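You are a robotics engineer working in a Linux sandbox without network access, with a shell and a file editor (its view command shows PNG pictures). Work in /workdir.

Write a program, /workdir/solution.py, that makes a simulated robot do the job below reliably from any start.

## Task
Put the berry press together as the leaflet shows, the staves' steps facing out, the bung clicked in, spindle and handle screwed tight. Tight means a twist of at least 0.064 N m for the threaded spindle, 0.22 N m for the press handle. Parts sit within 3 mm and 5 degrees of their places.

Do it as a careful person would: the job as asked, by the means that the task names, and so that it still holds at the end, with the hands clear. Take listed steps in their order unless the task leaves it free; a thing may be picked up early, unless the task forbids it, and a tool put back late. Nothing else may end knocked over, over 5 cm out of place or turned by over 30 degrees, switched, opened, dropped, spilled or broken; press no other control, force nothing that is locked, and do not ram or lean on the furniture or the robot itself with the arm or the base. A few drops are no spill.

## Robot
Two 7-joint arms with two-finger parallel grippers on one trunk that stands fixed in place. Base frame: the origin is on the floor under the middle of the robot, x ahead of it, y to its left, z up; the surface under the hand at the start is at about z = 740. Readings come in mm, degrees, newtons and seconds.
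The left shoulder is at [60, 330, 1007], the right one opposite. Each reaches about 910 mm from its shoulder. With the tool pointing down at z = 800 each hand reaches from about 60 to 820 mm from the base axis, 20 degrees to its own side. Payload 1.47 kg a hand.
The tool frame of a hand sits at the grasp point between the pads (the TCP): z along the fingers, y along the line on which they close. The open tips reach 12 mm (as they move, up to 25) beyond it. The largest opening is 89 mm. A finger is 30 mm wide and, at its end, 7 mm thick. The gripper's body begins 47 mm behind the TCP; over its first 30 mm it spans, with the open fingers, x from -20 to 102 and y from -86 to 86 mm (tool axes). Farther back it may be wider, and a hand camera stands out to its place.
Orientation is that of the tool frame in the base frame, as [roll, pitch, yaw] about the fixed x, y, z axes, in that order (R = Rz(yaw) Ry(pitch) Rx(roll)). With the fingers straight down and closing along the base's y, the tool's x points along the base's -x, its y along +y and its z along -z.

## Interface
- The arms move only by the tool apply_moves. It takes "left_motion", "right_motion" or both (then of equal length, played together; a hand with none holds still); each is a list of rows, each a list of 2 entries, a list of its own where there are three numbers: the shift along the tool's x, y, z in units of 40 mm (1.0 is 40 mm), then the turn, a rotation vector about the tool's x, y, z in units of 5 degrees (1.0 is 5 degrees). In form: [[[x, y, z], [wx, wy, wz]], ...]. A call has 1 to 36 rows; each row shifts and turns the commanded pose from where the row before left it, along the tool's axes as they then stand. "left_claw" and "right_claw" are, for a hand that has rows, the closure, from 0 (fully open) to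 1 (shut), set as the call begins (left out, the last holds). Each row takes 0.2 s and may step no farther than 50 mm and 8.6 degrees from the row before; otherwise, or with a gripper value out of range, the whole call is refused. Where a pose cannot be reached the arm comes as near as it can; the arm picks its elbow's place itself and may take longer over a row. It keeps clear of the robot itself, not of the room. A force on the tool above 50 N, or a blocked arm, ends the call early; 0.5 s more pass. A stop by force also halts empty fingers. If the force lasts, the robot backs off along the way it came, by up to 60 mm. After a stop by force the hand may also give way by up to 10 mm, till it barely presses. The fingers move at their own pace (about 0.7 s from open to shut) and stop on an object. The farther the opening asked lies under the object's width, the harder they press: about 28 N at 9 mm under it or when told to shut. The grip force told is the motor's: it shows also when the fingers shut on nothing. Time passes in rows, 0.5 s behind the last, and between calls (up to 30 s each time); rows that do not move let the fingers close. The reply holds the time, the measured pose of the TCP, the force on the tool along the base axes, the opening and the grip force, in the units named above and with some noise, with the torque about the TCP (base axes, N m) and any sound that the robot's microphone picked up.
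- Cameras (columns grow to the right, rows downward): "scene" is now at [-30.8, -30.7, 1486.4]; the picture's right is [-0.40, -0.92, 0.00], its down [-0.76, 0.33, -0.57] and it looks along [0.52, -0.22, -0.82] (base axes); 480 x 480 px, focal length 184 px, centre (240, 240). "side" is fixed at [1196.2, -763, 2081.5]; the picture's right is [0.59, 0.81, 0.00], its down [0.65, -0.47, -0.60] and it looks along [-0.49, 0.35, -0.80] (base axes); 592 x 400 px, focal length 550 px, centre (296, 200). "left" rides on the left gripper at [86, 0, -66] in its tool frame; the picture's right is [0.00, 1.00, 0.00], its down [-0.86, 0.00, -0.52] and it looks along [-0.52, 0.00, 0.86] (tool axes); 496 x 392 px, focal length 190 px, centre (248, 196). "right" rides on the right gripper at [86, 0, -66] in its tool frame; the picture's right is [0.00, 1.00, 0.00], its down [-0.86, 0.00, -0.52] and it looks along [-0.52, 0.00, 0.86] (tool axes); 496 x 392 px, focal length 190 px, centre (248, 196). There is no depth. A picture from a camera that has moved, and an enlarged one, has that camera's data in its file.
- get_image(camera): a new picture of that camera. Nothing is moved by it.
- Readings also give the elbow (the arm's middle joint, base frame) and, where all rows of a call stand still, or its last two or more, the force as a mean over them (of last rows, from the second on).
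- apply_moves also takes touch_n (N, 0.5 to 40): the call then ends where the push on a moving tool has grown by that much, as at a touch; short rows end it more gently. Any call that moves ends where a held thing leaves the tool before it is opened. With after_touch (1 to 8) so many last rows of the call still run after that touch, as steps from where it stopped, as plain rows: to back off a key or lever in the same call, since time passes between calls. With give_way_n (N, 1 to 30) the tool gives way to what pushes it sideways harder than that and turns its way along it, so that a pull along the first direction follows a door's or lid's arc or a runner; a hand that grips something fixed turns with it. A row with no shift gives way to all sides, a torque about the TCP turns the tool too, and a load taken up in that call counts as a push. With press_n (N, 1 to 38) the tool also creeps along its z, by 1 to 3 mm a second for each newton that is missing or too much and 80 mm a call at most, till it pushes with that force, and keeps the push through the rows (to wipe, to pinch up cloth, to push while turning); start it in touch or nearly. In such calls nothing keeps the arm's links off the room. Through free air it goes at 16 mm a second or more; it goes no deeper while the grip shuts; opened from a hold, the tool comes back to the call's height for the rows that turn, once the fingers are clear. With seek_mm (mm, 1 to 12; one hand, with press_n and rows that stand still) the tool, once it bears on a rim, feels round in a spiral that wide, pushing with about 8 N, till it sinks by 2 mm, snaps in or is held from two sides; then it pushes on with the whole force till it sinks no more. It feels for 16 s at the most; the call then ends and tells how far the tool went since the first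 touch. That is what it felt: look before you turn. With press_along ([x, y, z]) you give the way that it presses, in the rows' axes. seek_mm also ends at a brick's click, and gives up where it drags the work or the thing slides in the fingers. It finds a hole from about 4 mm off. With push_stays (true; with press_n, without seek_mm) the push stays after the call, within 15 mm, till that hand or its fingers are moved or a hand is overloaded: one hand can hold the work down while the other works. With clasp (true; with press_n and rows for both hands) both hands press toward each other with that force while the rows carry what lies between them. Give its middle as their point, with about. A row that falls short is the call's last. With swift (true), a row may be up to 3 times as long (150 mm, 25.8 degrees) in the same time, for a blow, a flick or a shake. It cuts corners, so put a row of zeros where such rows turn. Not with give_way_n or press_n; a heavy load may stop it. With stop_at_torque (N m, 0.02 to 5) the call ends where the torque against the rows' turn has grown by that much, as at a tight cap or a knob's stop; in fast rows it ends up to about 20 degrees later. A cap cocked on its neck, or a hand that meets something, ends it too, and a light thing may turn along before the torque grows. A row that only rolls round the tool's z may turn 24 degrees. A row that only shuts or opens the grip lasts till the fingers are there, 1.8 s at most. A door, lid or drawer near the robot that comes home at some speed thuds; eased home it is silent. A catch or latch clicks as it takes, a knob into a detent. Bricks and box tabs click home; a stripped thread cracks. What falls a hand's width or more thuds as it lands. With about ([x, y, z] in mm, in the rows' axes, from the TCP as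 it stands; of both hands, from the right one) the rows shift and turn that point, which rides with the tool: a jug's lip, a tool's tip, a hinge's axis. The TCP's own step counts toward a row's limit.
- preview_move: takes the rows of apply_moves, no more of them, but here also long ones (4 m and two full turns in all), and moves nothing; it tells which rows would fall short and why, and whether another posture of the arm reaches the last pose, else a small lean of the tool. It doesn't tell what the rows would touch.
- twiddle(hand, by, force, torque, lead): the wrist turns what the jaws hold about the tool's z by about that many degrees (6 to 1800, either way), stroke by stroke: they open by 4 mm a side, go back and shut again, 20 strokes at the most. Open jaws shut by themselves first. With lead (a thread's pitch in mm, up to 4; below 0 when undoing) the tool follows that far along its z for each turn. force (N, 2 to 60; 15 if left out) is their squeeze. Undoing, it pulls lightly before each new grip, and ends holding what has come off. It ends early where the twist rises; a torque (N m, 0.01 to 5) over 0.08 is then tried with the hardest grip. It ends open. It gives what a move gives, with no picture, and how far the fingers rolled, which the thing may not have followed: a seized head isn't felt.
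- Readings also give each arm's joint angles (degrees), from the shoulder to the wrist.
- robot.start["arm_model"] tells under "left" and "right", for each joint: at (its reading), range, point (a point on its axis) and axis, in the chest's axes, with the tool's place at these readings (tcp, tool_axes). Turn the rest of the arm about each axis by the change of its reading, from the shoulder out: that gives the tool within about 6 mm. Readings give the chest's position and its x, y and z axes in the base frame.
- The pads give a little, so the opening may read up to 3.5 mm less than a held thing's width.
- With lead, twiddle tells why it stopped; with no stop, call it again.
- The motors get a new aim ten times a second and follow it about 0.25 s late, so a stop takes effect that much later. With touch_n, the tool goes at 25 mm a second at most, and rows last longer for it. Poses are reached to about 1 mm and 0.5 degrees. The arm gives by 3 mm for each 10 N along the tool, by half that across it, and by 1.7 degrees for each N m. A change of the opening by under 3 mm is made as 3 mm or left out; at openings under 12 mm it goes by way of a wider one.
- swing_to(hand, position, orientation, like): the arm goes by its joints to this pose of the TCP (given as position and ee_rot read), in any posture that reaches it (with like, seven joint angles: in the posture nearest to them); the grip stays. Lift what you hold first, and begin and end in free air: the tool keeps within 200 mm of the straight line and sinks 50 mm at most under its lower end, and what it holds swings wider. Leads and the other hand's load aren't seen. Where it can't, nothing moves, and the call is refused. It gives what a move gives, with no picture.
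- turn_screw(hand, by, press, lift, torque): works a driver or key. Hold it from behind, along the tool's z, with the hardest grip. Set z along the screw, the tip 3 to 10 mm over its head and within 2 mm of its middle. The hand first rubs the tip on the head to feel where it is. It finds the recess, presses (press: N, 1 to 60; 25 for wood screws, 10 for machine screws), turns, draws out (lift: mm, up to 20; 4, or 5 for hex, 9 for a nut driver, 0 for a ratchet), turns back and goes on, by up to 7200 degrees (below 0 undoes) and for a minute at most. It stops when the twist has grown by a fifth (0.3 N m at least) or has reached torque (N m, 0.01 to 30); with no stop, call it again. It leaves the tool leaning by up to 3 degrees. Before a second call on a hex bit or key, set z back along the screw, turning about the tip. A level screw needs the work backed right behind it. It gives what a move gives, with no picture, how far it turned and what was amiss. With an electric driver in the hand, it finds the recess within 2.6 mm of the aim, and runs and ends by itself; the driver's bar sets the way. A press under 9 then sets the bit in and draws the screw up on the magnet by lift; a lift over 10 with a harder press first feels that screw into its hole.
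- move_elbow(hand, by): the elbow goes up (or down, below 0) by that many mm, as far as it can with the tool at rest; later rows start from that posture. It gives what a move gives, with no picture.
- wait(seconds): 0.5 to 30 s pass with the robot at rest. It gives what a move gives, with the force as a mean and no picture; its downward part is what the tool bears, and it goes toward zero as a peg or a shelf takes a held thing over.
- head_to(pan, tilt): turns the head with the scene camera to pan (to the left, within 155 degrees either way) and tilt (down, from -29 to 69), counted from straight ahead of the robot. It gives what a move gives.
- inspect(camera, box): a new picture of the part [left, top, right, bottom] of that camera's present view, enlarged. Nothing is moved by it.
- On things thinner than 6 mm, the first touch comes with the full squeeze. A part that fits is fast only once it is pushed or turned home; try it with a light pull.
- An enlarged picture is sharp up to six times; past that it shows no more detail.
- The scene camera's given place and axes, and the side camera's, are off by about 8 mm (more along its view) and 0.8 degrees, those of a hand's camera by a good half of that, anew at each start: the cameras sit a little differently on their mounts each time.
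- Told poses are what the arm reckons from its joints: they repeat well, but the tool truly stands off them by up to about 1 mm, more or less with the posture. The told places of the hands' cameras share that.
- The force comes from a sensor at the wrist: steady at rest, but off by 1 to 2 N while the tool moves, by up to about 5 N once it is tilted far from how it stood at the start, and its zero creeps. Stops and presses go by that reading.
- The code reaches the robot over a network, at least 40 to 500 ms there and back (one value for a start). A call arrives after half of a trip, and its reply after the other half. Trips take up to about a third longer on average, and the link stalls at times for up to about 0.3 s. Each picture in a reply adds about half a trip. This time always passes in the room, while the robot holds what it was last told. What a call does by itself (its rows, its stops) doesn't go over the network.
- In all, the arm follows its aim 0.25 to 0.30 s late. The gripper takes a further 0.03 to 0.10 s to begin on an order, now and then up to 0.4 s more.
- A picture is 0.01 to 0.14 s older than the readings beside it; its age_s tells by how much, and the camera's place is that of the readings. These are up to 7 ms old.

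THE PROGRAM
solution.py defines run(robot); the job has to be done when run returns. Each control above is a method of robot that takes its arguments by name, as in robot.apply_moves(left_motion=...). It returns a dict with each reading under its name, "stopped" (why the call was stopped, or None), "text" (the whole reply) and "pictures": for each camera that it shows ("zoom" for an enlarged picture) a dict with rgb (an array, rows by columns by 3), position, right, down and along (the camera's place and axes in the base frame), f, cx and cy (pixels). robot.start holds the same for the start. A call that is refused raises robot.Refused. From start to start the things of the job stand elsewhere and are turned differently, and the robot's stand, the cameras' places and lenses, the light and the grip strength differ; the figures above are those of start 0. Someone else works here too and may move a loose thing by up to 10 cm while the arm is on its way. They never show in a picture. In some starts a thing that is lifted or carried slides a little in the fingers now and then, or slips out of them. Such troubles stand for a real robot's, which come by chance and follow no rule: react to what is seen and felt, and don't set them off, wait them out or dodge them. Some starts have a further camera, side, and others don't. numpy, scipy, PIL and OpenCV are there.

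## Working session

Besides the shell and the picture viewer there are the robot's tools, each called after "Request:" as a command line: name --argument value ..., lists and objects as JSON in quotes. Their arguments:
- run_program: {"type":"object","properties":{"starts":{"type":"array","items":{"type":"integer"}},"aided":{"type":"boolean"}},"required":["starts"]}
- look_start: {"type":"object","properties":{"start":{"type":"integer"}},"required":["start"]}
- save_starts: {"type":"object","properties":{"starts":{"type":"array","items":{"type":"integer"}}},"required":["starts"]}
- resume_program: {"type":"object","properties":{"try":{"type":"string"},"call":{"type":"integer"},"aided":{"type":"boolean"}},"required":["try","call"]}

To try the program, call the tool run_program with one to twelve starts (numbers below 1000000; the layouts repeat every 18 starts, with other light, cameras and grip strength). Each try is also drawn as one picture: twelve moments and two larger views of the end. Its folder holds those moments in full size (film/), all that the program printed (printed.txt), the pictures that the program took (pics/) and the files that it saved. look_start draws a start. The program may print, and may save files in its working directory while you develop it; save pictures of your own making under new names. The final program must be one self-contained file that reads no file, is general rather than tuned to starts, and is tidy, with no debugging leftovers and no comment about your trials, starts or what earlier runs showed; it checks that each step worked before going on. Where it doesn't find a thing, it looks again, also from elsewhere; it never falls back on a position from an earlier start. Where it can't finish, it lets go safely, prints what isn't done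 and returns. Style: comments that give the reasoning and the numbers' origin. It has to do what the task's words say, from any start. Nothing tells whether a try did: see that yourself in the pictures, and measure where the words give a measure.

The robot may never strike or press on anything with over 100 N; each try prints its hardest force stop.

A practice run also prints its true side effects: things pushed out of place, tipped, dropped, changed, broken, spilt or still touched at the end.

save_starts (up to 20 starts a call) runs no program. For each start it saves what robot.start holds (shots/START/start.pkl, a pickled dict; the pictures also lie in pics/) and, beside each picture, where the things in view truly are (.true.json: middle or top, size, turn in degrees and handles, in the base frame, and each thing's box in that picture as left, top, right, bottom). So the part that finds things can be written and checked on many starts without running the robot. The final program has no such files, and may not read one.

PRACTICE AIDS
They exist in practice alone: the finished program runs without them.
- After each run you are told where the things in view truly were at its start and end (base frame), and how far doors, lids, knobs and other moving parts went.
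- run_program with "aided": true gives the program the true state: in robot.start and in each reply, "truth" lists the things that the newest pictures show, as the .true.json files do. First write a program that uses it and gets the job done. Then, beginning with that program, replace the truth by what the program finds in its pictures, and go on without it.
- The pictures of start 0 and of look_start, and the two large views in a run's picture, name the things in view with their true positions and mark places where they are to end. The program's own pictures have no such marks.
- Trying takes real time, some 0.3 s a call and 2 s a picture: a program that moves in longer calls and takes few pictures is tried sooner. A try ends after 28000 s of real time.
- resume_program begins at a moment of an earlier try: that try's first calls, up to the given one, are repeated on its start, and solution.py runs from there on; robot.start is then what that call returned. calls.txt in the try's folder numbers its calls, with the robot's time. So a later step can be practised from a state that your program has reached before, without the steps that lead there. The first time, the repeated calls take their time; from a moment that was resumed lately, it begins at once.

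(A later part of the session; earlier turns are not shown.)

```bash
cd /workdir; cat src/d_vision.py
```

```text
# -------------------------------------------------------------------------------- vision

class Picture:
    """A hand camera's picture, with where it was taken from."""

    def __init__(self, arm, data):
        self.arm = arm
        self.told = np.eye(4)
        self.told[:3] = np.c_[data['right'], data['down'], data['along'], data['position']]
        # Arrays count from the first pixel's middle, the camera's data from its corner.
        self.lens = np.array([[data['f'], 0, data['cx'] - 0.5],
                              [0, data['f'], data['cy'] - 0.5], [0, 0, 1]])
        # The root evens out the grain and gives edges in the shade their due.
        self.image = cv2.GaussianBlur(16 * np.sqrt(data['rgb'].astype(np.float32) + 4),
                                      (0, 0), 0.8)
        self.grain = float(np.median(np.linalg.norm(np.diff(self.image, axis=1), axis=2)))
        self.mask = np.ones(self.image.shape[:2], np.uint8)
        tool = self.told @ inverse(CAMERA)
        self.mask = self.covered(carry(tool, box_corners(low - 1, high + 1) * (1, side, 1))
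                                 for low, high in gripper_boxes(arm.opening)[:6]
                                 for side in (1, -1))

    @property
    def camera(self):
        return self.told @ self.arm.mount

    def project(self, points):
        """Pixel coordinates and depths."""
        rays = carry(inverse(self.camera), points) @ self.lens.T
        return rays[:, :2] / np.maximum(rays[:, 2:], 1.0), rays[:, 2]

    def covered(self, bodies):
        """The mask of usable pixels, less those of some convex bodies given by their corners."""
        mask = self.mask.copy()
        for corners in bodies:
            pixels, depths = self.project(corners)
            if depths.min() > 1:
                outline = cv2.convexHull(np.clip(pixels, -3e4, 3e4).astype(np.int32))
                cv2.fillConvexPoly(mask, outline, 0)
        return cv2.erode(mask, np.ones((5, 5), np.uint8), borderValue=0)

    def without(self, things):
        """The mask of the pixels that show neither the hand nor any of the things."""
        return self.covered(carry(thing.pose, corners) for thing in things
                            for corners, _ in thing.kind.shape.solids)

    def shows(self, points, others=()):
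        """For each point, whether it is in the open view and not behind one of `others`."""
        pixels, depths = self.project(points)
        height, width = self.mask.shape
        u, v = np.round(np.clip(pixels, 0, (width - 1, height - 1))).astype(int).T
        seen = (depths > 20) & (self.mask[v, u] > 0)
        eye = self.camera[:3, 3]
        for other in others:
            rays, toward = points - eye, other.middle - eye
            nearest = np.clip(rays @ toward / (rays ** 2).sum(1), 0, 1)[:, None] * rays
            near = seen & (np.linalg.norm(nearest - toward, axis=1) < other.kind.radius)
            if near.any():
                into = inverse(other.pose)
                seen[near] = ~other.kind.shape.hides(carry(into, points[near]), carry(into, eye))
        return seen

    def sample(self, pixels):
        pixels = pixels.astype(np.float32)
        return cv2.remap(self.image, pixels[..., 0], pixels[..., 1], cv2.INTER_CUBIC,
                         borderMode=cv2.BORDER_REPLICATE)

    def colours(self, points):
        """The logarithms of red, green and blue at these points."""
        return 2 * np.log(self.sample(self.project(points)[0][None])[0].clip(1) / 16)


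class Trace:
    """The visible model edges of some things, laid over one picture."""

    def __init__(self, picture, group, others):
        self.picture = picture
        eye = picture.camera[:3, 3]
        points, tangents = [], []
        for thing in group:
            p, t = thing.kind.shape.edges(carry(inverse(thing.pose), eye))
            points.append(carry(thing.pose, p))
            tangents.append(t @ thing.pose[:3, :3].T)
        points, tangents = np.vstack(points), np.vstack(tangents)
        blockers = group + [other for other in others if other not in group]
        seen = picture.shows(points, blockers)
        self.points, self.tangents = points[seen], tangents[seen]

    def profiles(self, motion, reach):
        """With the things moved by `motion`, the contrast across each edge point for offsets
        of up to `reach` pixels, in half pixels; also the points, and the pixels by which each
        moves across its edge per mm along x, y and z."""
        points = carry(motion, self.points)
        pixels, _ = self.picture.project(points)
        along = self.picture.project(points + 0.1 * self.tangents @ motion[:3, :3].T)[0] - pixels
        along /= np.linalg.norm(along, axis=1, keepdims=True).clip(1e-9)
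        across = along[:, ::-1] * (1, -1)
        rates = np.stack([((self.picture.project(points + 0.1 * axis)[0] - pixels)
                           * across).sum(1) / 0.1 for axis in np.eye(3)], 1)
        offsets = np.arange(-2 * reach - 1, 2 * reach + 2) / 2
        line = pixels[:, None] + offsets[:, None] * across[:, None]
        values = sum(self.picture.sample(line + k * along[:, None]) for k in (-2, 0, 2)) / 3
        contrast = np.linalg.norm(values[:, 2:] - values[:, :-2], axis=2)
        return contrast, points, rates

    def clarity(self, contrast):
        """Contrast on a scale from 0 (grain) to 1 (a sure edge)."""
        return contrast ** 2 / (contrast ** 2 + (1.5 + 1.5 * self.picture.grain) ** 2)


def twist_rates(points, rates, frame):
    """Pixels per mm and per degree, for shifts along and turns about the axes of `frame`."""
    torque = np.cross(points - frame[:3, 3], rates) * np.pi / 180
    return np.hstack([rates @ frame[:3, :3], torque @ frame[:3, :3]])


def twisted(frame, twist):
    """The motion that shifts and turns along the axes of `frame`."""
    return frame @ shift(*twist[:3]) @ turn(*twist[3:]) @ inverse(frame)


def vote(traces, frame, spread):
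    """Of some thousand motions within +-`spread`, the one that lays most edges on contrast.
    Also returns the spread that is left, or None once that is down to a few pixels."""
    twists = np.random.default_rng(0).uniform(-1, 1, (4000, 6)) * spread
    twists[0] = 0
    grid = 2 / len(twists) ** (1 / np.count_nonzero(spread))    # their spacing, in spreads
    score, all_rates = 0, []
    for trace in traces:
        _, points, rates = trace.profiles(STILL, 1)
        rates = twist_rates(points, rates, frame)
        all_rates.append(rates)
        extent = np.median(np.linalg.norm(rates * spread, axis=1))
        reach = int(min(2 * extent + 4, 120))
        clarity = trace.clarity(trace.profiles(STILL, reach)[0]).astype(np.float32)
        # Peaks count, not busy areas; they are widened so that the samples cannot miss them.
        width = max(2.0, grid * extent)
        clarity = (cv2.GaussianBlur(clarity, (0, 1), width)
                   - 0.7 * cv2.GaussianBlur(clarity, (0, 1), 3 * width))
        some = np.arange(0, len(points), len(points) // 400 + 1)
        columns = np.round(2 * (twists @ rates[some].T + reach)).clip(0, 4 * reach).astype(int)
        score = score + clarity[some, columns].mean(1) * len(points)
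    # A freedom that moves the edges little, such as depth, is narrowed down less.
    leverage = np.sqrt((np.vstack(all_rates) ** 2).mean(0)) + 1e-9
    pixels = 0.35 * (leverage * spread).max()
    left = np.minimum(spread, pixels / leverage) if pixels > 2 else None
    return twisted(frame, twists[np.argmax(score)]), left


def matches(trace, motion, reach):
    """For each edge point the offset to the picture's edge nearest to it, and its weight."""
    contrast, points, rates = trace.profiles(motion, reach)
    offsets = np.arange(-2 * reach + 1, 2 * reach) / 2
    before, middle, after = contrast[:, :-2], contrast[:, 1:-1], contrast[:, 2:]
    peaks = middle * (middle >= before) * (middle > after)
    best = (np.arange(len(points)), (peaks * np.exp(-1.4 * (offsets / reach) ** 2)).argmax(1))
    bend = np.minimum(before[best] - 2 * middle[best] + after[best], -1e-6)
    found = offsets[best[1]] + np.clip((before[best] - after[best]) / bend / 4, -0.25, 0.25)
    return found, trace.clarity(peaks[best]), points, rates


def fit(group, pictures, others, spread, frame=None, mount_spread=None, search=True):
    """Move the things of `group` together so that their edges fit the pictures.

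    `spread` is how far off they may be along and about the axes of `frame` (by default the
    room's axes, at the first thing). With `mount_spread` the camera's mount is fitted too.
    Returns the share of the edges that the pictures bear out."""
    if frame is None:
        frame = shift(*group[0].middle)
    spread = np.array(spread, float)

    def traces():
        return [t for t in (Trace(p, group, others) for p in pictures) if len(t.points) > 8]

    def apply(motion):
        for thing, pose in [(thing, motion @ thing.pose) for thing in group]:
            thing.pose = pose

    found, left = traces(), spread if search else None
    while found and left is not None:
        motion, left = vote(found, frame, left)
        apply(motion)
        found = traces()
    motion = STILL
    if not found:
        return 0.0
    spreads = np.r_[spread, np.zeros(6) if mount_spread is None else mount_spread]
    so_far = np.zeros(12)
    for reach in (5, 4, 3, 2, 2):
        offsets, weights, rates = [], [], []
        for trace in found:
            offset, weight, points, rate = matches(trace, motion, reach)
            offsets.append(offset)
            weights.append(weight)
            rates.append(np.hstack([twist_rates(points, rate, frame),
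                                    -twist_rates(points, rate, trace.picture.camera)]))
        offsets, weights = np.concatenate(offsets), np.concatenate(weights)
        rates, step = np.vstack(rates) * spreads, np.zeros(12)
        for _ in range(4):          # least squares, with stray matches weighted down
            trust = weights / (1 + ((offsets - rates @ step) / (reach / 3)) ** 2)
            stiffness = 4.0         # how hard each freedom is drawn to where it began
            step = np.linalg.solve(rates.T * trust @ rates + stiffness * np.eye(12),
                                   rates.T * trust @ offsets - stiffness * so_far)
        so_far += step
        step = step * spreads
        motion = twisted(frame, step[:6]) @ motion
        if mount_spread is not None:
            arm = pictures[0].arm
            arm.mount = arm.mount @ shift(*step[6:9]) @ turn(*step[9:])
    apply(motion)
    return support(group, pictures, others)


def support(group, pictures, others):
    """The share of the visible model edges that lie on an edge of the pictures."""
    votes = [np.zeros(10)]          # so that a few chance matches do not make a high share
    for picture in pictures:
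        trace = Trace(picture, group, others)
        if len(trace.points):
            offset, weight, _, rates = matches(trace, STILL, 4)
            allowed = 0.8 + 0.3 * np.linalg.norm(rates, axis=1)     # a pixel, and 0.3 mm
            votes.append(weight * np.exp(-0.5 * (offset / allowed) ** 2))
    return float(np.concatenate(votes).mean())


def median_colour(points, pictures, blockers):
    """The colour at the points that are in view, over the table's, as logarithms."""
    colours = []
    for picture in pictures:
        seen = picture.shows(points, blockers)
        if seen.any():
            colours.append(picture.colours(points[seen]) - picture.arm.table_colour)
    return np.median(np.vstack(colours), 0) if colours else np.zeros(3)


def colour_doubt(thing, pictures, others):
    """What to take off the support if the thing's colour, against that of the table 15 mm
    around it, is not its kind's. Glare changes colours a lot, so the bounds are wide."""
    skin = thing.skin()
    outline = skin[ConvexHull(skin[:, :2]).vertices]
    around = np.vstack([outline + s * (np.roll(outline, 1, 0) - outline) for s in (0, 0.3, 0.6)])
    outward = around[:, :2] - thing.middle[:2]
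    around[:, :2] += 15 * outward / np.linalg.norm(outward, axis=1, keepdims=True)
    around[:, 2] = TABLE
    blockers = [thing] + thing.riders + list(others)
    colour = (median_colour(skin[::len(skin) // 600 + 1], pictures, blockers)
              - median_colour(around, pictures, blockers))
    expected = thing.kind.colour
    misfit = ((colour.mean(), colour[2] - colour[0]) - expected) / (0.1 + 0.35 * abs(expected))
    return min(0.04 * misfit @ misfit, 0.3)


def overlap_doubt(thing, others):
    """What to take off the support if the thing would stick in another, whose edges then
    pass for its own. 3 mm are allowed for the errors of both; the leaflet's are larger."""
    skin = thing.skin()
    return 0.3 * any(other.kind.shape.contains(carry(inverse(other.pose), skin), 3)
                     for other in others if other.kind is not LEAFLET)


class TopView:
    """Pictures laid flat on planes over a part of the table, to search them for a shape."""
    CELL = 2.0

    def __init__(self, pictures, low, high, known=()):
        self.pictures, self.low = pictures, np.array(low, float)
        self.size = tuple(((high - self.low) / self.CELL).astype(int) + 1)
        self.masks = [picture.without(known) for picture in pictures]
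        self.images = []
        for picture in pictures:    # smoothed down to the cells' size
            per_cell = picture.lens[0, 0] * self.CELL / (picture.camera[2, 3] - TABLE)
            self.images.append(cv2.GaussianBlur(picture.image, (0, 0), max(0.3 * per_cell, 0.1)))
        self.layers = {}

    def place(self, row, column, yaw):
        return shift(*self.low + self.CELL * np.array([column, row]), TABLE) @ turn(z=yaw)

    def flattened(self, height):
        """Each picture as it falls on the plane at that height, and where it does."""
        plane = np.array([[self.CELL, 0, self.low[0]], [0, self.CELL, self.low[1]],
                          [0, 0, TABLE + height], [0, 0, 1]])
        flags = cv2.WARP_INVERSE_MAP | cv2.INTER_LINEAR
        for picture, image, mask in zip(self.pictures, self.images, self.masks):
            warp = picture.lens @ (inverse(picture.camera) @ plane)[:3]
            valid = cv2.warpPerspective(mask, warp, self.size, flags=flags)
            yield (cv2.warpPerspective(image, warp, self.size, flags=flags),
                   cv2.erode(valid, np.ones((3, 3), np.uint8)).astype(np.float32))

    def colours(self):
        """The table's plane, as logarithms over the table's colour; 0 where it is unseen."""
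        total, count = 0, 1e-3
        for picture, (flat, valid) in zip(self.pictures, self.flattened(0)):
            colours = 2 * np.log(flat.clip(1) / 16) - picture.arm.table_colour
            total, count = total + colours * valid[..., None], count + valid[..., None]
        return total / count

    def layer(self, height):
        """Edge directions in the plane at that height, as (cos, sin) of twice their angle."""
        if height not in self.layers:
            total, count = 0, 0.3
            for flat, valid in self.flattened(height):
                dx, dy = (cv2.Sobel(flat, -1, k, 1 - k, scale=1 / 8) for k in (1, 0))
                xx, yy, xy = (np.einsum('ijk,ijk->ij', a, b)
                              for a, b in ((dx, dx), (dy, dy), (dx, dy)))
                total = total + np.stack([xx - yy, 2 * xy]) * (valid / (xx + yy + 25))
                count = count + valid
            self.layers[height] = [cv2.GaussianBlur(f, (0, 0), 0.8) for f in total / count]
        return self.layers[height]

    def table_edges(self, inside):
        """The table's corners: around the point `inside`, the nearest lines along which it
        gets darker by a sixth. The robot stands square to the table."""
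        brightness, corners = self.colours().mean(2), []
        for profiles, low, start in zip((brightness, brightness.T), self.low, inside):
            rise = np.median(profiles[:, 6:] - profiles[:, :-6], axis=0)
            places = low + self.CELL * (np.arange(len(rise)) + 3)
            corners.append((max(places[(rise > 0.17) & (places < start)], default=places[0]),
                            min(places[(rise < -0.17) & (places > start)], default=places[-1])))
        return np.transpose(corners)

    def leaflet(self):
        """The pose of the leaflet's lower edge, and how well it shows, up to 1.

        Its print would mislead the edge search, but its paper is plain to see: the ratio of
        blue to red is some 40 % above the wood's."""
        colours = self.colours()
        paper = np.clip((colours[..., 2] - colours[..., 0] - 0.1) / 0.2, 0, 1).astype(np.float32)
        cells = self.CELL * np.mgrid[-130:131, -130:131]
        best = (0, None)
        for yaw in np.arange(-60, 61, 1.5):
            back, along = np.tensordot(turn(z=-yaw)[:2, :2], cells[::-1], 1)
            behind = (abs(back - 12) < 12) & (abs(along) < 212)
            around = (abs(back) < 24) & (abs(along) < 250) & ~behind
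            kernel = ((1.0 * behind - around) / behind.sum()).astype(np.float32)
            score = cv2.filter2D(paper, -1, kernel, borderType=cv2.BORDER_CONSTANT)
            if score.max() > best[0]:
                best = score.max(), self.place(*np.unravel_index(score.argmax(), score.shape), yaw)
        return best

    def candidates(self, shapes, yaws, number):
        """The best places for the level edges of `shapes`, a list of (shape, pose on the
        table at the origin). Returns poses to multiply those by, best first."""
        eye = np.array([0, 0, 3000.0])
        points, tangents = [], []
        for shape, pose in shapes:
            p, t = shape.edges(carry(inverse(pose), eye))
            seen = ~shape.hides(p, carry(inverse(pose), eye))
            points.append(carry(pose, p[seen]))
            tangents.append(t[seen] @ pose[:3, :3].T)
        points, tangents = np.vstack(points), np.vstack(tangents)
        level = (abs(tangents[:, 2]) < 0.3) & (points[:, 2] > 0.5)
        points, tangents = points[level], tangents[level]
        heights = np.round(points[:, 2] / 4) * 4
        half = int(np.linalg.norm(points[:, :2], axis=1).max() / self.CELL) + 2
        scores = []
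        for yaw in yaws:
            cells = np.round(carry(turn(z=yaw), points) / self.CELL).astype(int) + half
            angle = 2 * (np.arctan2(tangents[:, 1], tangents[:, 0]) + np.radians(yaw + 90))
            score = 0
            for height in np.unique(heights):
                here = heights == height
                for field, wave in zip(self.layer(height), (np.cos, np.sin)):
                    kernel = np.zeros((2 * half + 1,) * 2, np.float32)
                    np.add.at(kernel, (cells[here, 1], cells[here, 0]), wave(angle[here]))
                    score = score + cv2.filter2D(field, -1, kernel,
                                                 borderType=cv2.BORDER_CONSTANT)
            scores.append(score)
        best, which = np.max(scores, 0), np.argmax(scores, 0)
        poses = []
        for _ in range(number):
            row, column = np.unravel_index(best.argmax(), best.shape)
            poses.append(self.place(row, column, yaws[which[row, column]]))
            cv2.circle(best, (int(column), int(row)), 7, -np.inf, -1)
        return poses


def on_table(xy, degrees):
    """How far off a thing that rests on the table may be: it can only slide and spin."""
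    return xy, xy, 0, 0, 0, degrees


def sharpest(pictures, points, number):
    """The pictures that show most of the points, and largest."""
    points = points[::len(points) // 200 + 1]
    scores = [(picture.shows(points) * picture.lens[0, 0]
               / picture.project(points)[1].clip(20)).sum() for picture in pictures]
    return [pictures[k] for k in np.argsort(scores)[::-1][:number] if scores[k] > 0]


def choose_lookalike(thing, pictures, others, slack=3):
    """Try the poses in which the thing looks nearly the same, and keep the best."""
    start, results = thing.pose, []
    for motion in (STILL, *thing.kind.lookalikes):
        if start[2, 2] > 0.9 > motion[2, 2]:    # what stands is not tried on its head
            continue
        thing.pose = start @ motion
        score = fit([thing] + thing.riders, pictures, others, on_table(slack, 3), search=slack > 1)
        results.append((score - 0.03 * (motion is not STILL), thing.pose))  # a tie changes nothing
    trace('lookalike', thing.kind.name, [float(round(r[0], 2)) for r in results])  # DEV
    score, thing.pose = max(results, key=lambda result: result[0])
    return score


def search(thing, view, known, height_slack=0):
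    """Move the thing, with what stands in it, to its likeliest place on the table in a
    TopView. Returns how well the pictures bear that out."""
    kind, group, results = thing.kind, [thing] + thing.riders, []
    large = kind.radius > 100
    step = int(np.clip(200 / kind.radius, 2, 12))           # 3.5 mm at its far end
    for rest in kind.rests:
        span = 36 if kind is BASE else 360 // kind.fold if rest is STILL else 360
        yaws = [0] if kind.fold == ROUND and rest is STILL else np.arange(0, span, step)
        shapes = [(kind.shape, rest)] + [(rider.kind.shape, rider.local) for rider in thing.riders]
        for pose in view.candidates(shapes, yaws, (3 if large else 5) + len(thing.decoys)):
            thing.pose = pose @ rest
            if any(np.linalg.norm(thing.middle - decoy) < 8 for decoy in thing.decoys):
                continue
            pictures = sharpest(view.pictures, thing.skin(), 6 if large else 4)
            score = fit(group, pictures, known, (4, 4, height_slack, 0, 0, step))
            score -= colour_doubt(thing, pictures, known) + overlap_doubt(thing, known)
            results.append((score, thing.pose))
    score, thing.pose = max(results, key=lambda result: result[0])
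    if kind.lookalikes:
        pictures = sharpest(view.pictures, thing.skin(), 6 if large else 4)
        before = support(group, pictures, known)
        score += max(choose_lookalike(thing, pictures, known) - before, 0)
    return score


class Heap:
    """Pictures of one place from several sides, to search it for a part that has fallen there
    and may lean on other things or lie on top of them."""
    CELL, REACH, DIRECTIONS = 3.0, 32, 8    # the search reaches 32 cells from the middle

    def __init__(self, pictures, middle, known):
        self.pictures, self.middle = pictures, np.r_[middle[:2], TABLE]
        self.half = 2 * self.REACH          # the map of heights is wider by the largest part
        # The leaflet overhangs; a part that leans on it has its foot on the table.
        skin = np.vstack([thing.skin() for thing in known if thing.kind is not LEAFLET])
        skin -= self.middle
        cells = np.round(skin[:, :2] / self.CELL).astype(int) + self.half
        inside = ((cells >= 0) & (cells <= 2 * self.half)).all(1)
        heights = np.zeros((2 * self.half + 1,) * 2, np.float32)
        np.maximum.at(heights, tuple(cells[inside].T), skin[inside, 2])
        self.ground = cv2.morphologyEx(heights, cv2.MORPH_CLOSE, np.ones((3, 3), np.uint8))
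        self.heights = sliding_window_view(self.ground, (2 * self.REACH + 1,) * 2)
        self.edges = [self.edge_maps(picture) for picture in pictures]

    def edge_maps(self, picture):
        """For each direction, how clearly an edge runs that way near each pixel."""
        dx, dy = (cv2.Sobel(picture.image, -1, k, 1 - k, scale=1 / 8) for k in (1, 0))
        xx, yy, xy = (np.einsum('ijk,ijk->ij', a, b) for a, b in ((dx, dx), (dy, dy), (dx, dy)))
        weight = picture.mask / (xx + yy + (1.5 + picture.grain) ** 2)
        blur = 0.6 * self.CELL * picture.lens[0, 0] / picture.project([self.middle])[1][0]
        cos, sin = (cv2.GaussianBlur(f * weight, (0, 0), blur) for f in (yy - xx, -2 * xy))
        angles = 2 * np.pi * np.arange(self.DIRECTIONS) / self.DIRECTIONS
        maps = np.array([cos * np.cos(a) + sin * np.sin(a) for a in angles], np.float32)
        maps[:, (0, -1)] = 0
        return maps

    @staticmethod
    def attitudes(kind):
        """Turns about the part's middle, so close together that it is never 4 mm from one."""
        count = int(4 * np.pi * (min(kind.radius, 60) / 8) ** 2)
        girth = np.linalg.norm(kind.shape.skin[:, :2], axis=1).max()
        spins = 1 if kind.fold == ROUND else int(2 * np.pi * min(girth, 45) / 8 / kind.fold) + 1
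        for k in range(count // 2 + 3 if kind.reversible else count):   # a sunflower's spiral spreads them evenly
            lean = np.degrees(np.arccos(1 - 2 * k / (count - 1)))
            for spin in np.arange(spins) * 360 / kind.fold / spins:
                yield turn(z=137.508 * k) @ turn(y=lean) @ turn(z=spin) @ shift(*-kind.middle)

    def best_place(self, kind, attitude):
        """Let the part down on to the heap everywhere. Returns its best score and pose."""
        skin = carry(attitude, kind.shape.skin[::len(kind.shape.skin) // 150 + 1])
        i, j = np.round(skin[:, :2].T / self.CELL).astype(int) + self.half - self.REACH
        z = (self.heights[i, j] - skin[:, 2, None, None].astype(np.float32)).max(0)
        x, y = self.CELL * np.mgrid[-self.REACH:self.REACH + 1, -self.REACH:self.REACH + 1]
        places = self.middle + np.c_[x.ravel(), y.ravel(), z.ravel()]
        pose, score = shift(*places[len(places) // 2]) @ attitude, 0
        for picture, maps in zip(self.pictures, self.edges):
            eye = carry(inverse(pose), picture.camera[:3, 3])
            points, tangents = kind.shape.edges(eye)
            some = np.linspace(0, len(points) - 1, 48).astype(int)
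            some = some[~kind.shape.hides(points[some], eye)]
            ends = [picture.project(carry(pose, points[some] + s * tangents[some]))[0]
                    for s in (0, 1)]
            angles = np.arctan2(*(ends[1] - ends[0]).T[::-1])
            layers = np.round(angles / np.pi * self.DIRECTIONS) % self.DIRECTIONS
            camera = picture.lens @ inverse(picture.camera)[:3]
            u, v, w = ((camera[:, :3] @ carry(attitude, points[some]).T).astype(np.float32)[..., None]
                       + (camera[:, :3] @ places.T + camera[:, 3:]).astype(np.float32)[:, None])
            height, width = maps.shape[1:]
            v = (v / w).clip(0, height - 1) + (height * layers[:, None]).astype(np.float32)
            score = score + cv2.remap(maps.reshape(-1, width), u / w, v, cv2.INTER_NEAREST).mean(0)
        return score.max(), shift(*places[score.argmax()]) @ attitude

    def candidates(self, kind, number):
        """The likeliest poses that differ from one another."""
        found = sorted((self.best_place(kind, attitude) for attitude in self.attitudes(kind)),
                       key=lambda place: -place[0])
        poses = []
        for _, pose in found:
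            if len(poses) < number and all(gap(pose, other)[0] > 10 or gap(pose, other)[1] > 25
                                           for other in poses):
                poses.append(pose)
        return poses

    def clearance(self, thing):
        """How far the thing hangs over the heap; below 0, how far it would have to rise."""
        skin = thing.skin() - self.middle
        cells = (np.round(skin[:, :2] / self.CELL).astype(int) + self.half).clip(0, 2 * self.half)
        return (skin[:, 2] - self.ground[tuple(cells.T)]).min()


def refit(group, pictures, others, near, far, frame=None):
    """Fit within the spread `near`. If that is not convincing search within `far`, and take
    the result only if it is clearly better, as a wide search can lock on to the background."""
    score = fit(group, pictures, others, near, frame)
    if score < 0.7:
        first = [thing.pose for thing in group]
        wide = fit(group, pictures, others, far, frame)
        if wide > score + 0.08:
            return wide
        for thing, pose in zip(group, first):
            thing.pose = pose
    return score


def correct_depth(thing, picture, point, axis, error):
    """One camera tells directions ten times better than distances. So where the thing is known
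    to lie `error` mm less far along `axis` than it was fitted, move it along the line of sight
    through `point`, which leaves that point where the picture shows it."""
    ray = point - picture.camera[:3, 3]
    thing.pose = shift(*-error * ray / (ray @ axis)) @ thing.pose
```

```bash
cd /workdir; cat src/e_plan.py
```

```text
# ------------------------------------------------------------------------------ planning

# Hands and loads travel this far over the table: above the spindle in its holder (118 mm),
# the tallest loose thing, wherever someone may have put it.
CRUISE = 135.0
# Room kept around each of gripper_boxes. The fingers get little because there is little:
# a pad passes the neighbouring staves by 1.8 mm.
MARGINS = np.array([0.5, 0.5, 1, 0, 0, 1, 8, 8, 8, 12])
WRIST_RADIUS = 85.0
# Costs are in rough units of risk: 3 for a grip that leans by 15 degrees, 2 for a tight spot.
RELAY_COST = 8.0
ANY_TURN = [turn(z=360 * k / ROUND) for k in range(ROUND)]


# How a part is screwed on. The fingertips hold it `hold` mm over its underside, where it is
# `width` wide. `torque` is well over what the task calls tight and well under what strips the
# thread. Its underside ends at the height `home` in the base, its top `top` mm above that.
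Thread = namedtuple('Thread', 'hold width pitch torque home top')


class Seat:
    """A part's place in the press."""

    def __init__(self, name, kind, pose, entry, push=6.0, lean=8.0, drop=0.0, thread=None):
        """`pose` is where the hand lets go, in the base's frame. `entry` is how far above that
        the part meets the rim that guides it, `push` the force to get it down from there,
        `lean` how far the hand may lean, and `drop` how far the part sinks once let go."""
        self.name, self.kind, self.pose, self.thread = name, kind, pose, thread
        self.entry, self.push, self.lean, self.drop = entry, push, lean, drop


class Stance:
    """Where a hand is when it holds a part in one place, and how hard that is."""

    def __init__(self, arm, grip, tool, rise, cost, seat=None):
        self.arm, self.grip, self.tool, self.cost, self.seat = arm, grip, tool, cost, seat
        self.hover = raised(tool, rise)
        self.part_pose = tool @ inverse(grip.tool)


def box_distances(boxes, *coordinates):
    """From each box (low corner, high corner) to the nearest of the points; 500 at the most."""
    squares = sum(np.maximum(np.maximum(low - values, values - high), 0) ** 2
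                  for (low, high), values in zip(np.float32(boxes).T[..., None], coordinates))
    return np.sqrt(squares.min(1, initial=500 ** 2))


class Planner:
    """Finds grips, places and ways for one part among the other things."""

    def __init__(self, things, area, part=None):
        self.part, self.area = part, area
        others = [thing for thing in things if thing is not part]
        nothing = [np.zeros((0, 3))]
        self.points = np.vstack(nothing + [thing.skin() for thing in others])
        self.columns = np.ascontiguousarray(self.points.T, np.float32)  # far faster to work on
        self.underfoot = np.vstack(nothing + [thing.skin() for thing in others
                                              if thing.kind is not LEAFLET])

    def spare(self, arm, tool, opening, load=None):
        """The room that the hand has beyond its margins; below 0 it would touch something.
        `load` holds the points of what it carries, in the tool frame."""
        boxes, into = gripper_boxes(opening), inverse(tool).astype(np.float32)
        x, y, z = into[:3, :3] @ self.columns + into[:3, 3:]
        wrist = carry(into, arm.wrist(tool) + arm.shoulder)
        room = box_distances([(wrist, wrist)], x, y, z)[0] - WRIST_RADIUS
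        if load is not None:
            room = min(room, box_distances([(load.min(0), load.max(0))], x, y, z)[0],
                       carry(tool, load)[:, 2].min() - TABLE)
        near = (abs(x - 30) < 120) & (abs(y) < 115)
        distances = box_distances(boxes, x[near], abs(y[near]), z[near])
        up = tool[2, :3] * (1, -np.sign(tool[2, 1]), 1)
        heights = tool[2, 3] + (boxes * up).min(1).sum(1) - TABLE
        # The table's height is known well, so coming near it is no cause for worry.
        # Fingertips may seem to dip into it by 3 mm, as they get there by touch.
        heights[0] += 3
        heights = np.where(heights < MARGINS, heights, heights + 20)
        return min(room, (np.minimum(distances, heights) - MARGINS).min())

    def rise(self, pose):
        """How far the part has to be lifted from there to travel freely."""
        skin = carry(pose, self.part.kind.shape.skin)
        near = np.linalg.norm(self.underfoot[:, :2] - skin.mean(0)[:2], axis=1)
        top = self.underfoot[near < self.part.kind.radius + 50, 2].max(initial=0)
        return max(max(top + 20, TABLE + CRUISE) - skin[:, 2].min(), 30)

    def stance(self, arm, grip, pose, rise, seat=None, turns=None):
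        """The best stance with that grip on the part at `pose`, or None. The grip is tried
        in the given `turns` about the part's axis, else in those that make no difference."""
        threaded = seat and seat.thread
        options = []
        for symmetry in ANY_TURN if threaded else turns or self.part.kind.symmetries:
            tool = pose @ symmetry @ grip.tool
            if -tool[2, 2] < np.cos(np.radians(seat.lean if seat else 62)):
                continue
            if abs(tool[2, 1]) > 0.4 or arm.failed_at(tool):
                continue
            # Starting a thread takes more than half a turn of the wrist in one go.
            yaw = arm.split(tool)[1]
            if threaded and yaw < 240:
                continue
            cost = arm.strain(tool) + arm.strain(raised(tool, rise)) + abs(yaw - 180) / 200
            if cost < np.inf:
                options.append((cost + grip.cost, tool))
        best = None
        for cost, tool in sorted(options, key=lambda option: option[0]):
            if best and cost >= best.cost:
                break
            spare = min(self.spare(arm, raised(tool, up), grip.loose) for up in (0, 30))
            cost += 12 / (2 + np.clip(spare, 0, 10)) - 1
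            if spare > 0 and (not best or cost < best.cost):
                best = Stance(arm, grip, tool, rise, cost, seat)
        return best

    def stances(self, holds, pose, seat=None):
        """For each (arm, grip) that can hold the part at `pose`, its best stance."""
        rise = self.rise(pose)
        found = {hold: self.stance(*hold, pose, rise, seat) for hold in holds}
        return {hold: stance for hold, stance in found.items() if stance}

    def free_spots(self, goal):
        """Bare places on the table, the roomiest and nearest to the way to `goal` first."""
        (x0, y0), (x1, y1) = self.area
        border = max(self.part.kind.radius, 50)
        spots = np.mgrid[x0 + border:x1 - border:20, y0 + border:y1 - border:20].reshape(2, -1).T
        room = cKDTree(self.points[:, :2]).query(spots)[0] - self.part.kind.radius
        detour = sum(np.linalg.norm(spots - end[:2, 3], axis=1) for end in (self.part.pose, goal))
        chosen = []
        for k in np.argsort(detour - 6 * room.clip(max=70)):
            if room[k] > 0 and all(np.linalg.norm(spots[k] - spot) > 55 for spot in chosen):
                chosen.append(spots[k])
        return chosen[:30]

    def relays(self, holds, onward, goal, rests, thorough=False):
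        """For each of `holds`, the best stance in which to set the part down so that one of
        the holds in `onward` can take it on. Both map holds to what they cost besides."""
        best, floor = {}, min(onward.values(), default=0)
        takers = sorted(onward, key=onward.get)
        for rank, spot in enumerate(self.free_spots(goal)):
            for rest in rests:
                span = 360 / self.part.kind.fold if rest is STILL else 360
                for yaw in np.arange(0, span, 30):
                    pose = shift(*spot, TABLE) @ turn(z=yaw) @ rest
                    rise = self.rise(pose)
                    taker = next(filter(None, (self.stance(*hold, pose, rise)
                                               for hold in takers)), None)
                    if not taker:
                        continue
                    extra = taker.cost + onward[taker.arm, taker.grip] + rank / 10
                    found = self.stances(holds, pose)
                    for hold, stance in found.items():
                        stance.cost += extra + RELAY_COST
                        if hold not in best or stance.cost < best[hold].cost:
                            best[hold] = stance
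            # The longer the search has gone on, the less choosy it is.
            cheapest = min((stance.cost for stance in best.values()), default=np.inf)
            if cheapest < RELAY_COST + floor + rank / 2 + 2 and not thorough:
                break
        return best

    def route(self, holds, all_holds, seat, goal):
        """The best first leg toward the seat, whose pose is `goal`: one of `holds` (mapped to
        their costs), in the stance where it lets go. Up to two stops on the table are tried.
        Only the right hand works at the press."""
        def total(stance):
            return stance.cost + holds[stance.arm, stance.grip]

        def costs(stances):
            return {hold: stance.cost for hold, stance in stances.items()}

        def at_seat(some):
            return self.stances([hold for hold in some if hold[0].side == 'right'], goal, seat)

        rests = self.part.kind.rests
        legs = list(at_seat(holds).values())
        if min(map(total, legs), default=np.inf) > RELAY_COST + 3:
            last = costs(at_seat(all_holds))
            legs += self.relays(holds, last, goal, rests[:1]).values()
            if not legs:
                before_last = costs(self.relays(all_holds, last, goal, rests[:1], thorough=True))
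                legs += self.relays(holds, before_last, goal, rests).values()
        return min(legs, key=total, default=None)

    def way(self, arm, goal):
        """The stops of a trip to `goal`: up, across and down, as low as is safe."""
        load = carry(arm.load.local, arm.load.kind.shape.skin) if arm.load else None

        def within_reach(pose):
            inward = shift(*-15 * turn(z=arm.azimuth(pose))[:3, 0])
            for _ in range(15):
                if np.linalg.norm(arm.wrist(pose)) > LONGEST_STRETCH:
                    pose = inward @ pose
            return pose

        ends = arm.tool, goal
        wanted = min(15, *(self.spare(arm, end, arm.opening, load) - 1 for end in ends))
        ways = []
        for extra in (0, 30, 60, 100, 150, 200):
            top = max(end[2, 3] for end in ends) + extra
            stops = [within_reach(raised(end, top - end[2, 3])) for end in ends] + [goal]
            spare = min(self.spare(arm, pose, arm.opening, load) for pose in arm.track(stops, 25))
            if spare >= wanted:
                return stops
            ways.append((spare, stops))
        return max(ways, key=lambda way: way[0])[1]
```

```bash
cd /workdir; sed -n 1,420p src/f_job.py
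```

```text
# ----------------------------------------------------------------------------------- job

AREA = (200, -900), (920, 480)      # where on the table the arms could reach anything
# True fits get a support of 0.5 to 0.9. Chance ones get 0.3, the best of a wide search 0.5.
SEEN, SURE = 0.42, 0.55

# The leaflet's steps, in its order. The spout points along the base's x.
SEATS = [
    Seat('the bung', BUNG, shift(83, 0, 22.3), entry=2),
    Seat('the plate', PLATE, shift(z=20) @ turn(z=90), entry=30),
    Seat('the spindle', SPINDLE, shift(z=48.5), entry=1.5, drop=0.7,
         thread=Thread(hold=88, width=11.5, pitch=1.25, torque=0.11, home=41.5, top=113)),
    *(Seat(f'stave {k + 1}', STAVE, turn(z=18 + 36 * k) @ shift(54, 0, 20), entry=19.5, lean=35)
      for k in range(10)),
    # The hoop sits snugly: the last 21 mm take about 6 N.
    Seat('the hoop', HOOP, shift(z=99.5) @ turn(z=90), entry=25, push=14),
    # This one is let go 3.5 mm over the plate, where the palm is about to meet the spindle.
    Seat('the lower block', BLOCK, shift(z=57.5), entry=97, drop=3.5),
    # Tightening the handle can drag this one along by up to 4 degrees, so it starts 1.5 back.
    Seat('the upper block', BLOCK, shift(z=88) @ turn(z=91.5), entry=66.5),
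    Seat('the washer', WASHER, shift(z=122), entry=32.5),
    Seat('the handle', HANDLE, shift(z=152.8), entry=1.7, drop=2.1,
         thread=Thread(hold=23, width=28, pitch=3.83, torque=0.27, home=133.2, top=26)),
]
# Where to aim when a part keeps standing on the rim of its seat. The tightest seats, those of
# the staves, catch within 1 mm, so no place inside the outer ring is farther from an aim.
PECKS = [radius * turn(z=angle)[:2, 0] for radius, count in ((0, 1), (1.4, 6), (2.8, 10))
         for angle in np.arange(count) * 360 / count]
PAUSE = [[[0, 0, 0], [0, 0, 0]]] * 4        # rows that stand still, for a push to build up


def trace(*a): np.set_printoptions(suppress=True); print('   ', *[np.round(x, 2) if isinstance(x, (float, np.ndarray, tuple)) else x for x in a], flush=True)  # DEV
def truths(job, name): return [x for x in job.right.reply.get('truth') or [] if name in x['name']]  # DEV


class Job:
    def __init__(self, robot):
        self.robot = robot
        self.right, self.left = Arm(robot, 'right'), Arm(robot, 'left')
        self.base, self.leaflet = Thing(BASE), Thing(LEAFLET)
        rack, holder = Thing(RACK), Thing(HOLDER)
        # Large and plain things come first: once found they are masked out for the rest.
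        self.inventory = [rack, holder] + [Thing(kind) for kind in (
            HOOP, HANDLE, BLOCK, BLOCK, PLATE, WASHER, STAND, BUNG)]
        self.inventory += [Thing(SPINDLE, HOLDER_SLOT, holder)]
        self.inventory += [Thing(STAVE, slot, rack) for slot in RACK_SLOTS]
        self.things = []            # those whose places are known
        self.area = AREA
        self.surveys = 0
        self.bearings = False       # whether the right camera is calibrated and the table known
        self.part = None            # the part that is being worked on

    # --- getting about

    def planner(self, part=None):
        return Planner(self.things, self.area, part)

    def travel(self, arm, goal, *onward):
        """Go to `goal` through free air, with the other arm out of the way, in a posture that
        also reaches the poses `onward`. Returns whether the arm can do that."""
        other = self.left if arm is self.right else self.right
        if gap(other.tool, other.parking)[0] > 60:
            self.park(other)
        arm.lift_elbow()
        for parked in False, True:
            if parked:
                self.park(arm)
            way = self.planner(arm.load).way(arm, goal)
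            if arm.reaches(*way, *onward):
                self.fly(arm, way)
                return True
            trace('no preview', parked, arm.side, arm.reply[arm.side + '_joint angles'], goal[:3, 3], *arm.split(goal), arm.why)  # DEV
        return False

    def fly(self, arm, way):
        stopped = arm.move(*way)
        self.check_hold(arm)
        if stopped:
            raise Setback(f'the {arm.side} hand was stopped on its way')
        distance, angle = gap(arm.tool, way[-1])
        if distance > 4 or angle > 3: trace('short', distance, angle, arm.reply[arm.side + '_joint angles'], re.findall(r'.*reach.*', arm.reply['text']))  # DEV
        if 4 < distance < 30 and angle < 10:    # a row that fell short has shifted the rest
            arm.move(way[-1])

    def park(self, arm):
        way = self.planner(arm.load).way(arm, arm.parking)
        # Where the straight way is barred, the hand only rises and then swings there.
        self.fly(arm, way if arm.reaches(*way) else way[:1])
        if not arm.unwind():
            self.fly(arm, self.planner(arm.load).way(arm, arm.parking))
        self.check_hold(arm)

    def approach(self, stance):
        self.travel(stance.arm, stance.hover, stance.tool)
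        self.check_arrival(stance.arm, stance.hover, stance)

    @staticmethod
    def check_arrival(arm, pose, stance):
        distance, angle = gap(arm.tool, pose)
        if distance > 4 or angle > 3:
            arm.failures.append(stance.tool)
            raise Awkward(f'the {arm.side} arm fell short of its aim')

    def withdraw(self, arm):
        """Straight up, slowly at first, until the hand and its load are over all around."""
        points = self.planner(arm.load).underfoot
        near = np.linalg.norm(points[:, :2] - arm.tool[:2, 3], axis=1) < 110
        lowest = min([arm.tool[2, 3] - 28] + [part.skin()[:, 2].min() for part in arm.riders])
        rise = points[near, 2].max(initial=TABLE + 60) + 10 - lowest
        if rise > 0:
            start = arm.tool
            arm.move(raised(start, min(rise, 30)), step=8)
            if rise > 30:
                arm.move(raised(start, rise), step=25)

    # --- finding things

    def learn_table_colour(self, arm, picture):
        """Colours are judged against the table's, which cancels the light and the camera."""
        x, y = np.mgrid[350:680:10, -700:350:10].reshape(2, -1)
        points = np.c_[x, y, np.full(x.size, TABLE)]
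        arm.table_colour = np.median(picture.colours(points[picture.shows(points)]), 0)

    def find_base(self):
        """The base is found first, with the camera as it is, to calibrate the camera on it."""
        arm = self.right
        for y in (-250, 0, -500, -120, -380):
            self.travel(arm, tool_pose((440, y, HIGH), 180, 20))
            picture = arm.picture()
            self.learn_table_colour(arm, picture)
            if search(self.base, TopView([picture], *AREA), [], height_slack=25) > SEEN:
                self.base.pose = raised(self.base.pose, TABLE - self.base.pose[2, 3])
                self.things = [self.base]
                return
        raise Setback('the base is not in sight')

    def calibrate(self, arm):
        """Find how the camera truly sits on the hand, from views of the base. The right
        camera finds the base's place along with that; the left takes it as known."""
        base, group = self.base, [self.base] + self.base.riders
        known, pictures, places = base.pose, [], []
        for distance, yaw, tilt in ((330, 215, 31), (215, 270, 0), (195, 180, 8), (245, 140, 31),
                                    (215, 80, 0), (260, 175, 40), (290, 120, 45), (290, 240, 45)):
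            pose = arm.aim(carry(known, (0, 0, 30)), distance, yaw + arm.azimuth(known), tilt)
            if (len(pictures) == 5 or arm.strain(pose) > 5
                    or self.planner().spare(arm, pose, arm.opening) < 15
                    or not self.travel(arm, pose)):
                continue
            if arm.table_colour is None:
                self.learn_table_colour(arm, arm.picture())
            picture = arm.close_up([base], 35)
            # The mount may be off by 15 mm, and so may the first sight of the base.
            score = fit(group, [picture], self.things, (24, 24, 24, 0, 0, 5))
            trace('view', score, base.pose[:3, 3])  # DEV
            if score > SEEN:
                pictures.append(picture)
                places.append(base.pose[:3, 3] - known[:3, 3])
            base.pose = known
        if len(pictures) < (3 if arm is self.right else 1):
            raise Setback(f'the {arm.side} camera did not get a clear view of the base')
        # Each view shows the base off by its own error, less the camera's shift on its mount.
        free = float(arm is self.right)
        rates = np.vstack([np.c_[free * np.eye(3), -p.camera[:3, :3]] for p in pictures])
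        errors = np.linalg.lstsq(rates, np.concatenate(places), rcond=None)[0]
        base.pose, arm.mount = shift(*errors[:3]) @ known, arm.mount @ shift(*errors[3:])
        for _ in range(2):
            self.adjust_mount(pictures, free)
        if free:
            choose_lookalike(base, pictures, self.things, 1)
        arm.calibrated = True
        return pictures

    def adjust_mount(self, pictures, free=1.0):
        score = fit([self.base] + self.base.riders, pictures, self.things, free * np.array((3, 3, 3, 0, 0, 2)),
            mount_spread=(3, 3, 3, 1, 1, 1), search=False)
        trace('mount', score, self.base.pose[:3, 3], pictures[0].arm.mount[:3, 3], rotation_vector(pictures[0].arm.mount))  # DEV

    def overview(self):
        """Pictures of the whole table, each time from other places than the last."""
        x, y, yaw = ((450, 0, 180), (400, 70, 150), (480, -70, 205))[self.surveys % 3]
        stops = [y - 560, y - 250, y + 60]
        self.surveys += 1
        pictures = []
        for y in sorted(stops, reverse=self.right.tool[1, 3] > stops[1]):
            self.travel(self.right, tool_pose((x, y, HIGH), yaw, 28))
            pictures += self.right.quarters()
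        return pictures

    def take_stock(self, pictures):
        """Check where everything is, since any loose thing may have been moved."""
        base, known = self.base, self.things
        self.things = [base] + base.riders

        def confirm(thing):
            return fit([thing] + thing.riders, sharpest(pictures, thing.skin(), 4), known,
                       on_table(3, 2))

        exact = base.pose
        if confirm(base) > SURE or search(base, TopView(pictures, *self.area), []) < SURE:
            base.pose = exact
        score, pose = TopView(pictures, *self.area).leaflet()
        if score > 0.3:             # it shows with 0.6 to 0.9
            self.leaflet.pose = pose
        if score > 0.3 or self.leaflet in known:
            self.things.append(self.leaflet)
        self.things += self.left.riders + self.right.riders
        doubtful, fallen = {}, {}

        def accept(thing, results):
            score, thing.pose = max(results, key=lambda result: result[0])
            trace('find', thing.kind.name, [float(round(r[0], 2)) for r in results], thing.middle, thing.pose[:3, 2], thing.pose[:3, 0])  # DEV
            if score > SEEN - 0.05:
                self.things += [thing] + thing.riders

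        for thing in [thing for thing in self.inventory if not thing.host]:
            score = confirm(thing) if thing in known else 0
            if score > SURE:
                self.things += [thing] + thing.riders
            else:
                doubtful[thing] = score, thing.pose
        for thing, where_it_was in doubtful.items():
            found = self.find_on_table(thing, pictures)
            if thing.lost_at is not None and found[0] < SURE + 0.1:
                fallen[thing] = found
            else:
                accept(thing, [where_it_was, found])
        # These come last, as the hand has to go down among the other things to look for them.
        for thing, found in fallen.items():
            accept(thing, [found] + self.find_fallen(thing, pictures))

    def find_on_table(self, thing, pictures):
        return search(thing, TopView(pictures, *self.area, self.things), self.things), thing.pose

    def find_fallen(self, part, wide):
        """Search for a part that may be in a seat or lean on something: in close pictures of
        where it went missing, then, as it can bounce far, in the `wide` ones all around that.
        Returns a list of (support, pose)."""
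        results, close = [], self.look_around(part)
        for host, pose in part.haunts:
            for height in (0, 8, 16):   # it may have stuck on its way in
                results.append(self.judge(part, raised(host.pose @ pose, height), close or wide,
                                          (3, 3, 4, 4, 4, 4), 0.02))
        if len(close) > 1:
            results.append(self.find_on_table(part, close))
            results += self.search_heap(part, close, part.lost_at)
        reach = Heap.CELL * Heap.REACH
        tile = np.mgrid[-reach:reach:7j, -reach:reach:7j, 40:41].reshape(3, -1).T
        things = cKDTree(self.planner().points[:, :2])
        for step in sorted(2 * reach * np.mgrid[-1:2, -1:2].reshape(2, -1).T, key=np.linalg.norm):
            if max(score for score, _ in results + [(0, None)]) > SURE + 0.05:
                break
            place = np.r_[part.lost_at[:2] + step, TABLE]
            pictures = sharpest(wide, place + tile, 4)
            if len(pictures) > 1 and things.query(place[:2])[0] < 1.5 * reach:
                results += self.search_heap(part, pictures, place)
        return results

    def judge(self, part, pose, pictures, spread, handicap):
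        """Fit the part near `pose`. Returns (support less all doubts, pose)."""
        part.pose = pose
        score = fit([part], pictures, self.things, spread)
        if any(np.linalg.norm(part.middle - decoy) < 8 for decoy in part.decoys):
            score = 0
        return score - colour_doubt(part, pictures, self.things) - handicap, part.pose

    def search_heap(self, part, pictures, place):
        heap, results = Heap(pictures, place, self.things), []
        for pose in heap.candidates(part.kind, 30):
            # With all six freedoms chance fits get better too, the more so in a single view.
            score, _ = self.judge(part, pose, pictures, (4, 4, 4, 6, 6, 6), 0.05)
            eyes = {picture.told[:3, 3].round().tobytes() for picture in pictures
                    if picture.shows(part.skin(), self.things).mean() > 0.3}
            score -= overlap_doubt(part, self.things) + 0.2 * (len(eyes) < 2)
            results.append((score, part.pose))
        score, part.pose = max(results, key=lambda result: result[0])
        score += max(-support([part], pictures, self.things)
                     + choose_lookalike(part, pictures, self.things, 2), 0)
        clearance = heap.clearance(part)
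        trace('fallen', place, score, part.middle, part.pose[:3, 2], clearance)  # DEV
        return [(score, raised(part.pose, -clearance * (abs(clearance) < 3)))]

    def look_around(self, part):
        """Close pictures, from up to five sides, of where the part went missing."""
        point = np.r_[part.lost_at[:2], TABLE + 50]
        arm = min((arm for arm in (self.right, self.left) if arm.calibrated),
                  key=lambda arm: np.linalg.norm(point - arm.shoulder))
        if arm.load:
            return []
        part.pose, pictures = shift(*point - part.kind.middle), []
        for yaw, tilt in ((90, 0), (180, 31), (180, 0), (180, 60), (270, 0), (240, 60), (120, 60)):
            poses = [arm.aim(point, distance, yaw + arm.azimuth(part.pose), tilt)
                     for distance in (320, 390, 460)]
            poses = [pose for pose in poses if arm.strain(pose) < 5
                     and self.planner().spare(arm, pose, arm.opening) > 15]
            if poses and len(pictures) < 5 and self.travel(arm, poses[0]):
                pictures.append(arm.close_up([part], 80))
        return pictures

    def get_bearings(self):
        for arm in self.left, self.right:
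            arm.move(raised(arm.tool, HIGH - arm.tool[2, 3]), opening=FULL_OPENING)
        for arm in self.left, self.right:
            self.park(arm)
        self.find_base()
        close = self.calibrate(self.right)
        wide = self.overview()
        # Only where the base lies off the picture's middle does the camera's roll show.
        for _ in range(2):
            self.adjust_mount(close + wide)
        self.base.pose = raised(self.base.pose, TABLE - self.base.pose[2, 3])
        self.area = TopView(wide, *AREA).table_edges(self.base.pose[:2, 3])
        self.take_stock(wide)
        self.bearings = True
        return True

    def next_part(self, kind):
        """The loose part of that kind that is nearest to the right arm. One that is hemmed
        in waits for its neighbours to go."""
        parts = [thing for thing in self.things
                 if thing.kind is kind and thing.host is not self.base]
        if not parts:
            raise Setback(f'no loose {kind.name} is in sight')
        return min(parts, key=lambda part: (part.snags,
                                            np.linalg.norm(part.middle - self.right.shoulder)))

    def take_out(self, part, pose, arm=None):
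        """The part leaves its rack, holder or seat, which is noted as a place to look for it."""
        if isinstance(part.host, Thing):
            part.haunts = [haunt for haunt in part.haunts if haunt[0] is not part.host]
            part.haunts.append((part.host, part.local))
        part.put(pose, arm)

    def lose(self, part):
        """The part is not where it was thought to be."""
        self.take_out(part, part.pose)
        self.things.remove(part)
        if part.lost_at is None:
            part.lost_at = part.middle

    def doubt(self, part):
        """What passed for the part may be something else: look for it elsewhere."""
        part.decoys.append(part.middle)
        self.lose(part)

    # --- taking and leaving

    def check_hold(self, arm):
        if arm.load and arm.opening < 0.4 * arm.grasp:
            part = arm.load
            trace('lost', arm.opening, arm.tool[:3, 3], arm.reply['text'][-300:])  # DEV
            self.lose(part)
            raise Setback(f'the {part.kind.name} has slipped out of the fingers')

    def all_holds(self, part):
        return [(arm, grip) for arm in (self.right, self.left) for grip in part.kind.grips]

    def first_leg(self, part, holds, seat):
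        leg = self.planner(part).route(holds, self.all_holds(part), seat,
                                       self.base.pose @ seat.pose)
        if not leg:
            if isinstance(part.host, Arm):
                self.put_aside(part.host)
            else:
                part.snags, self.part = part.snags + 1, None
                if part.lost_at is not None and part.snags > 1:
                    self.doubt(part)
            raise Setback(f'there is no way to get the {part.kind.name} to its seat')
        return leg

    def pick(self, part, seat):
        """Take the part in the grip that leads on best toward its seat."""
        stances = self.planner(part).stances(self.all_holds(part), part.pose)
        leg = self.first_leg(part, {hold: stance.cost for hold, stance in stances.items()}, seat)
        arm, grip = leg.arm, leg.grip
        stance = stances[arm, grip]
        trace('pick', part.kind.name, part.middle, arm.side, 'grip', part.kind.grips.index(grip), 'cost', stance.cost, leg.cost, 'direct' if leg.seat else leg.tool[:3, 3], 'yaw', *arm.split(stance.tool))  # DEV
        if not arm.calibrated:
            self.calibrate(arm)
        self.approach(stance)

        before = part.pose
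        self.sight(arm, part)
        if gap(part.pose, before)[0] > 6 or gap(part.pose, before)[1] > 10:
            raise Awkward(f'the {part.kind.name} lies otherwise than it seemed')

        tool = part.pose @ inverse(before) @ stance.tool
        planner = self.planner(part)
        opening = next((opening for opening in (grip.wide, (grip.wide + grip.loose) / 2)
                        if planner.spare(arm, tool, opening) > 3), grip.loose)
        arm.move(raised(tool, arm.tool[2, 3] - tool[2, 3]), opening=opening)
        self.descend(arm, tool, stance)
        arm.settle(tool)
        arm.jaws(0)
        trace('gripped', arm.opening, arm.force, gap(arm.tool, tool))  # DEV
        if abs(arm.opening + 1 - grip.width) > 3.5:         # the pads give by up to 3.5 mm
            arm.jaws(opening)
            self.lose(part)
            raise Setback(f'the fingers did not get the {part.kind.name}')
        self.take_out(part, arm.tool @ inverse(grip.tool), arm)
        arm.grip, arm.grasp = grip, arm.opening
        f0 = arm.force  # DEV
        arm.feel(raised(tool, 30), 8.0, step=8)
        trace('lifted', part.kind.name, arm.force - f0, arm.force, arm.reply['stopped'])  # DEV
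        self.check_hold(arm)
        if arm.reply['stopped']:    # no loose part resists that much
            arm.move(tool)
            if gap(part.pose, self.base.pose @ seat.pose)[0] < 15:      # it has caught in its seat
                return self.release(arm, self.base.pose @ raised(seat.pose, -seat.drop), self.base)
            self.release(arm, part.pose, None)
            self.doubt(part)
            raise Setback(f'what the fingers took for the {part.kind.name} is stuck')
        part.lost_at, part.decoys = None, []
        arm.move(raised(tool, stance.hover[2, 3] - stance.tool[2, 3]))
        self.check_hold(arm)

    def sight(self, arm, part):
        """Locate the part from just above it."""
        before, picture = part.pose, arm.close_up([part], 25)
        upright = before[2, 2] > 0.5
```

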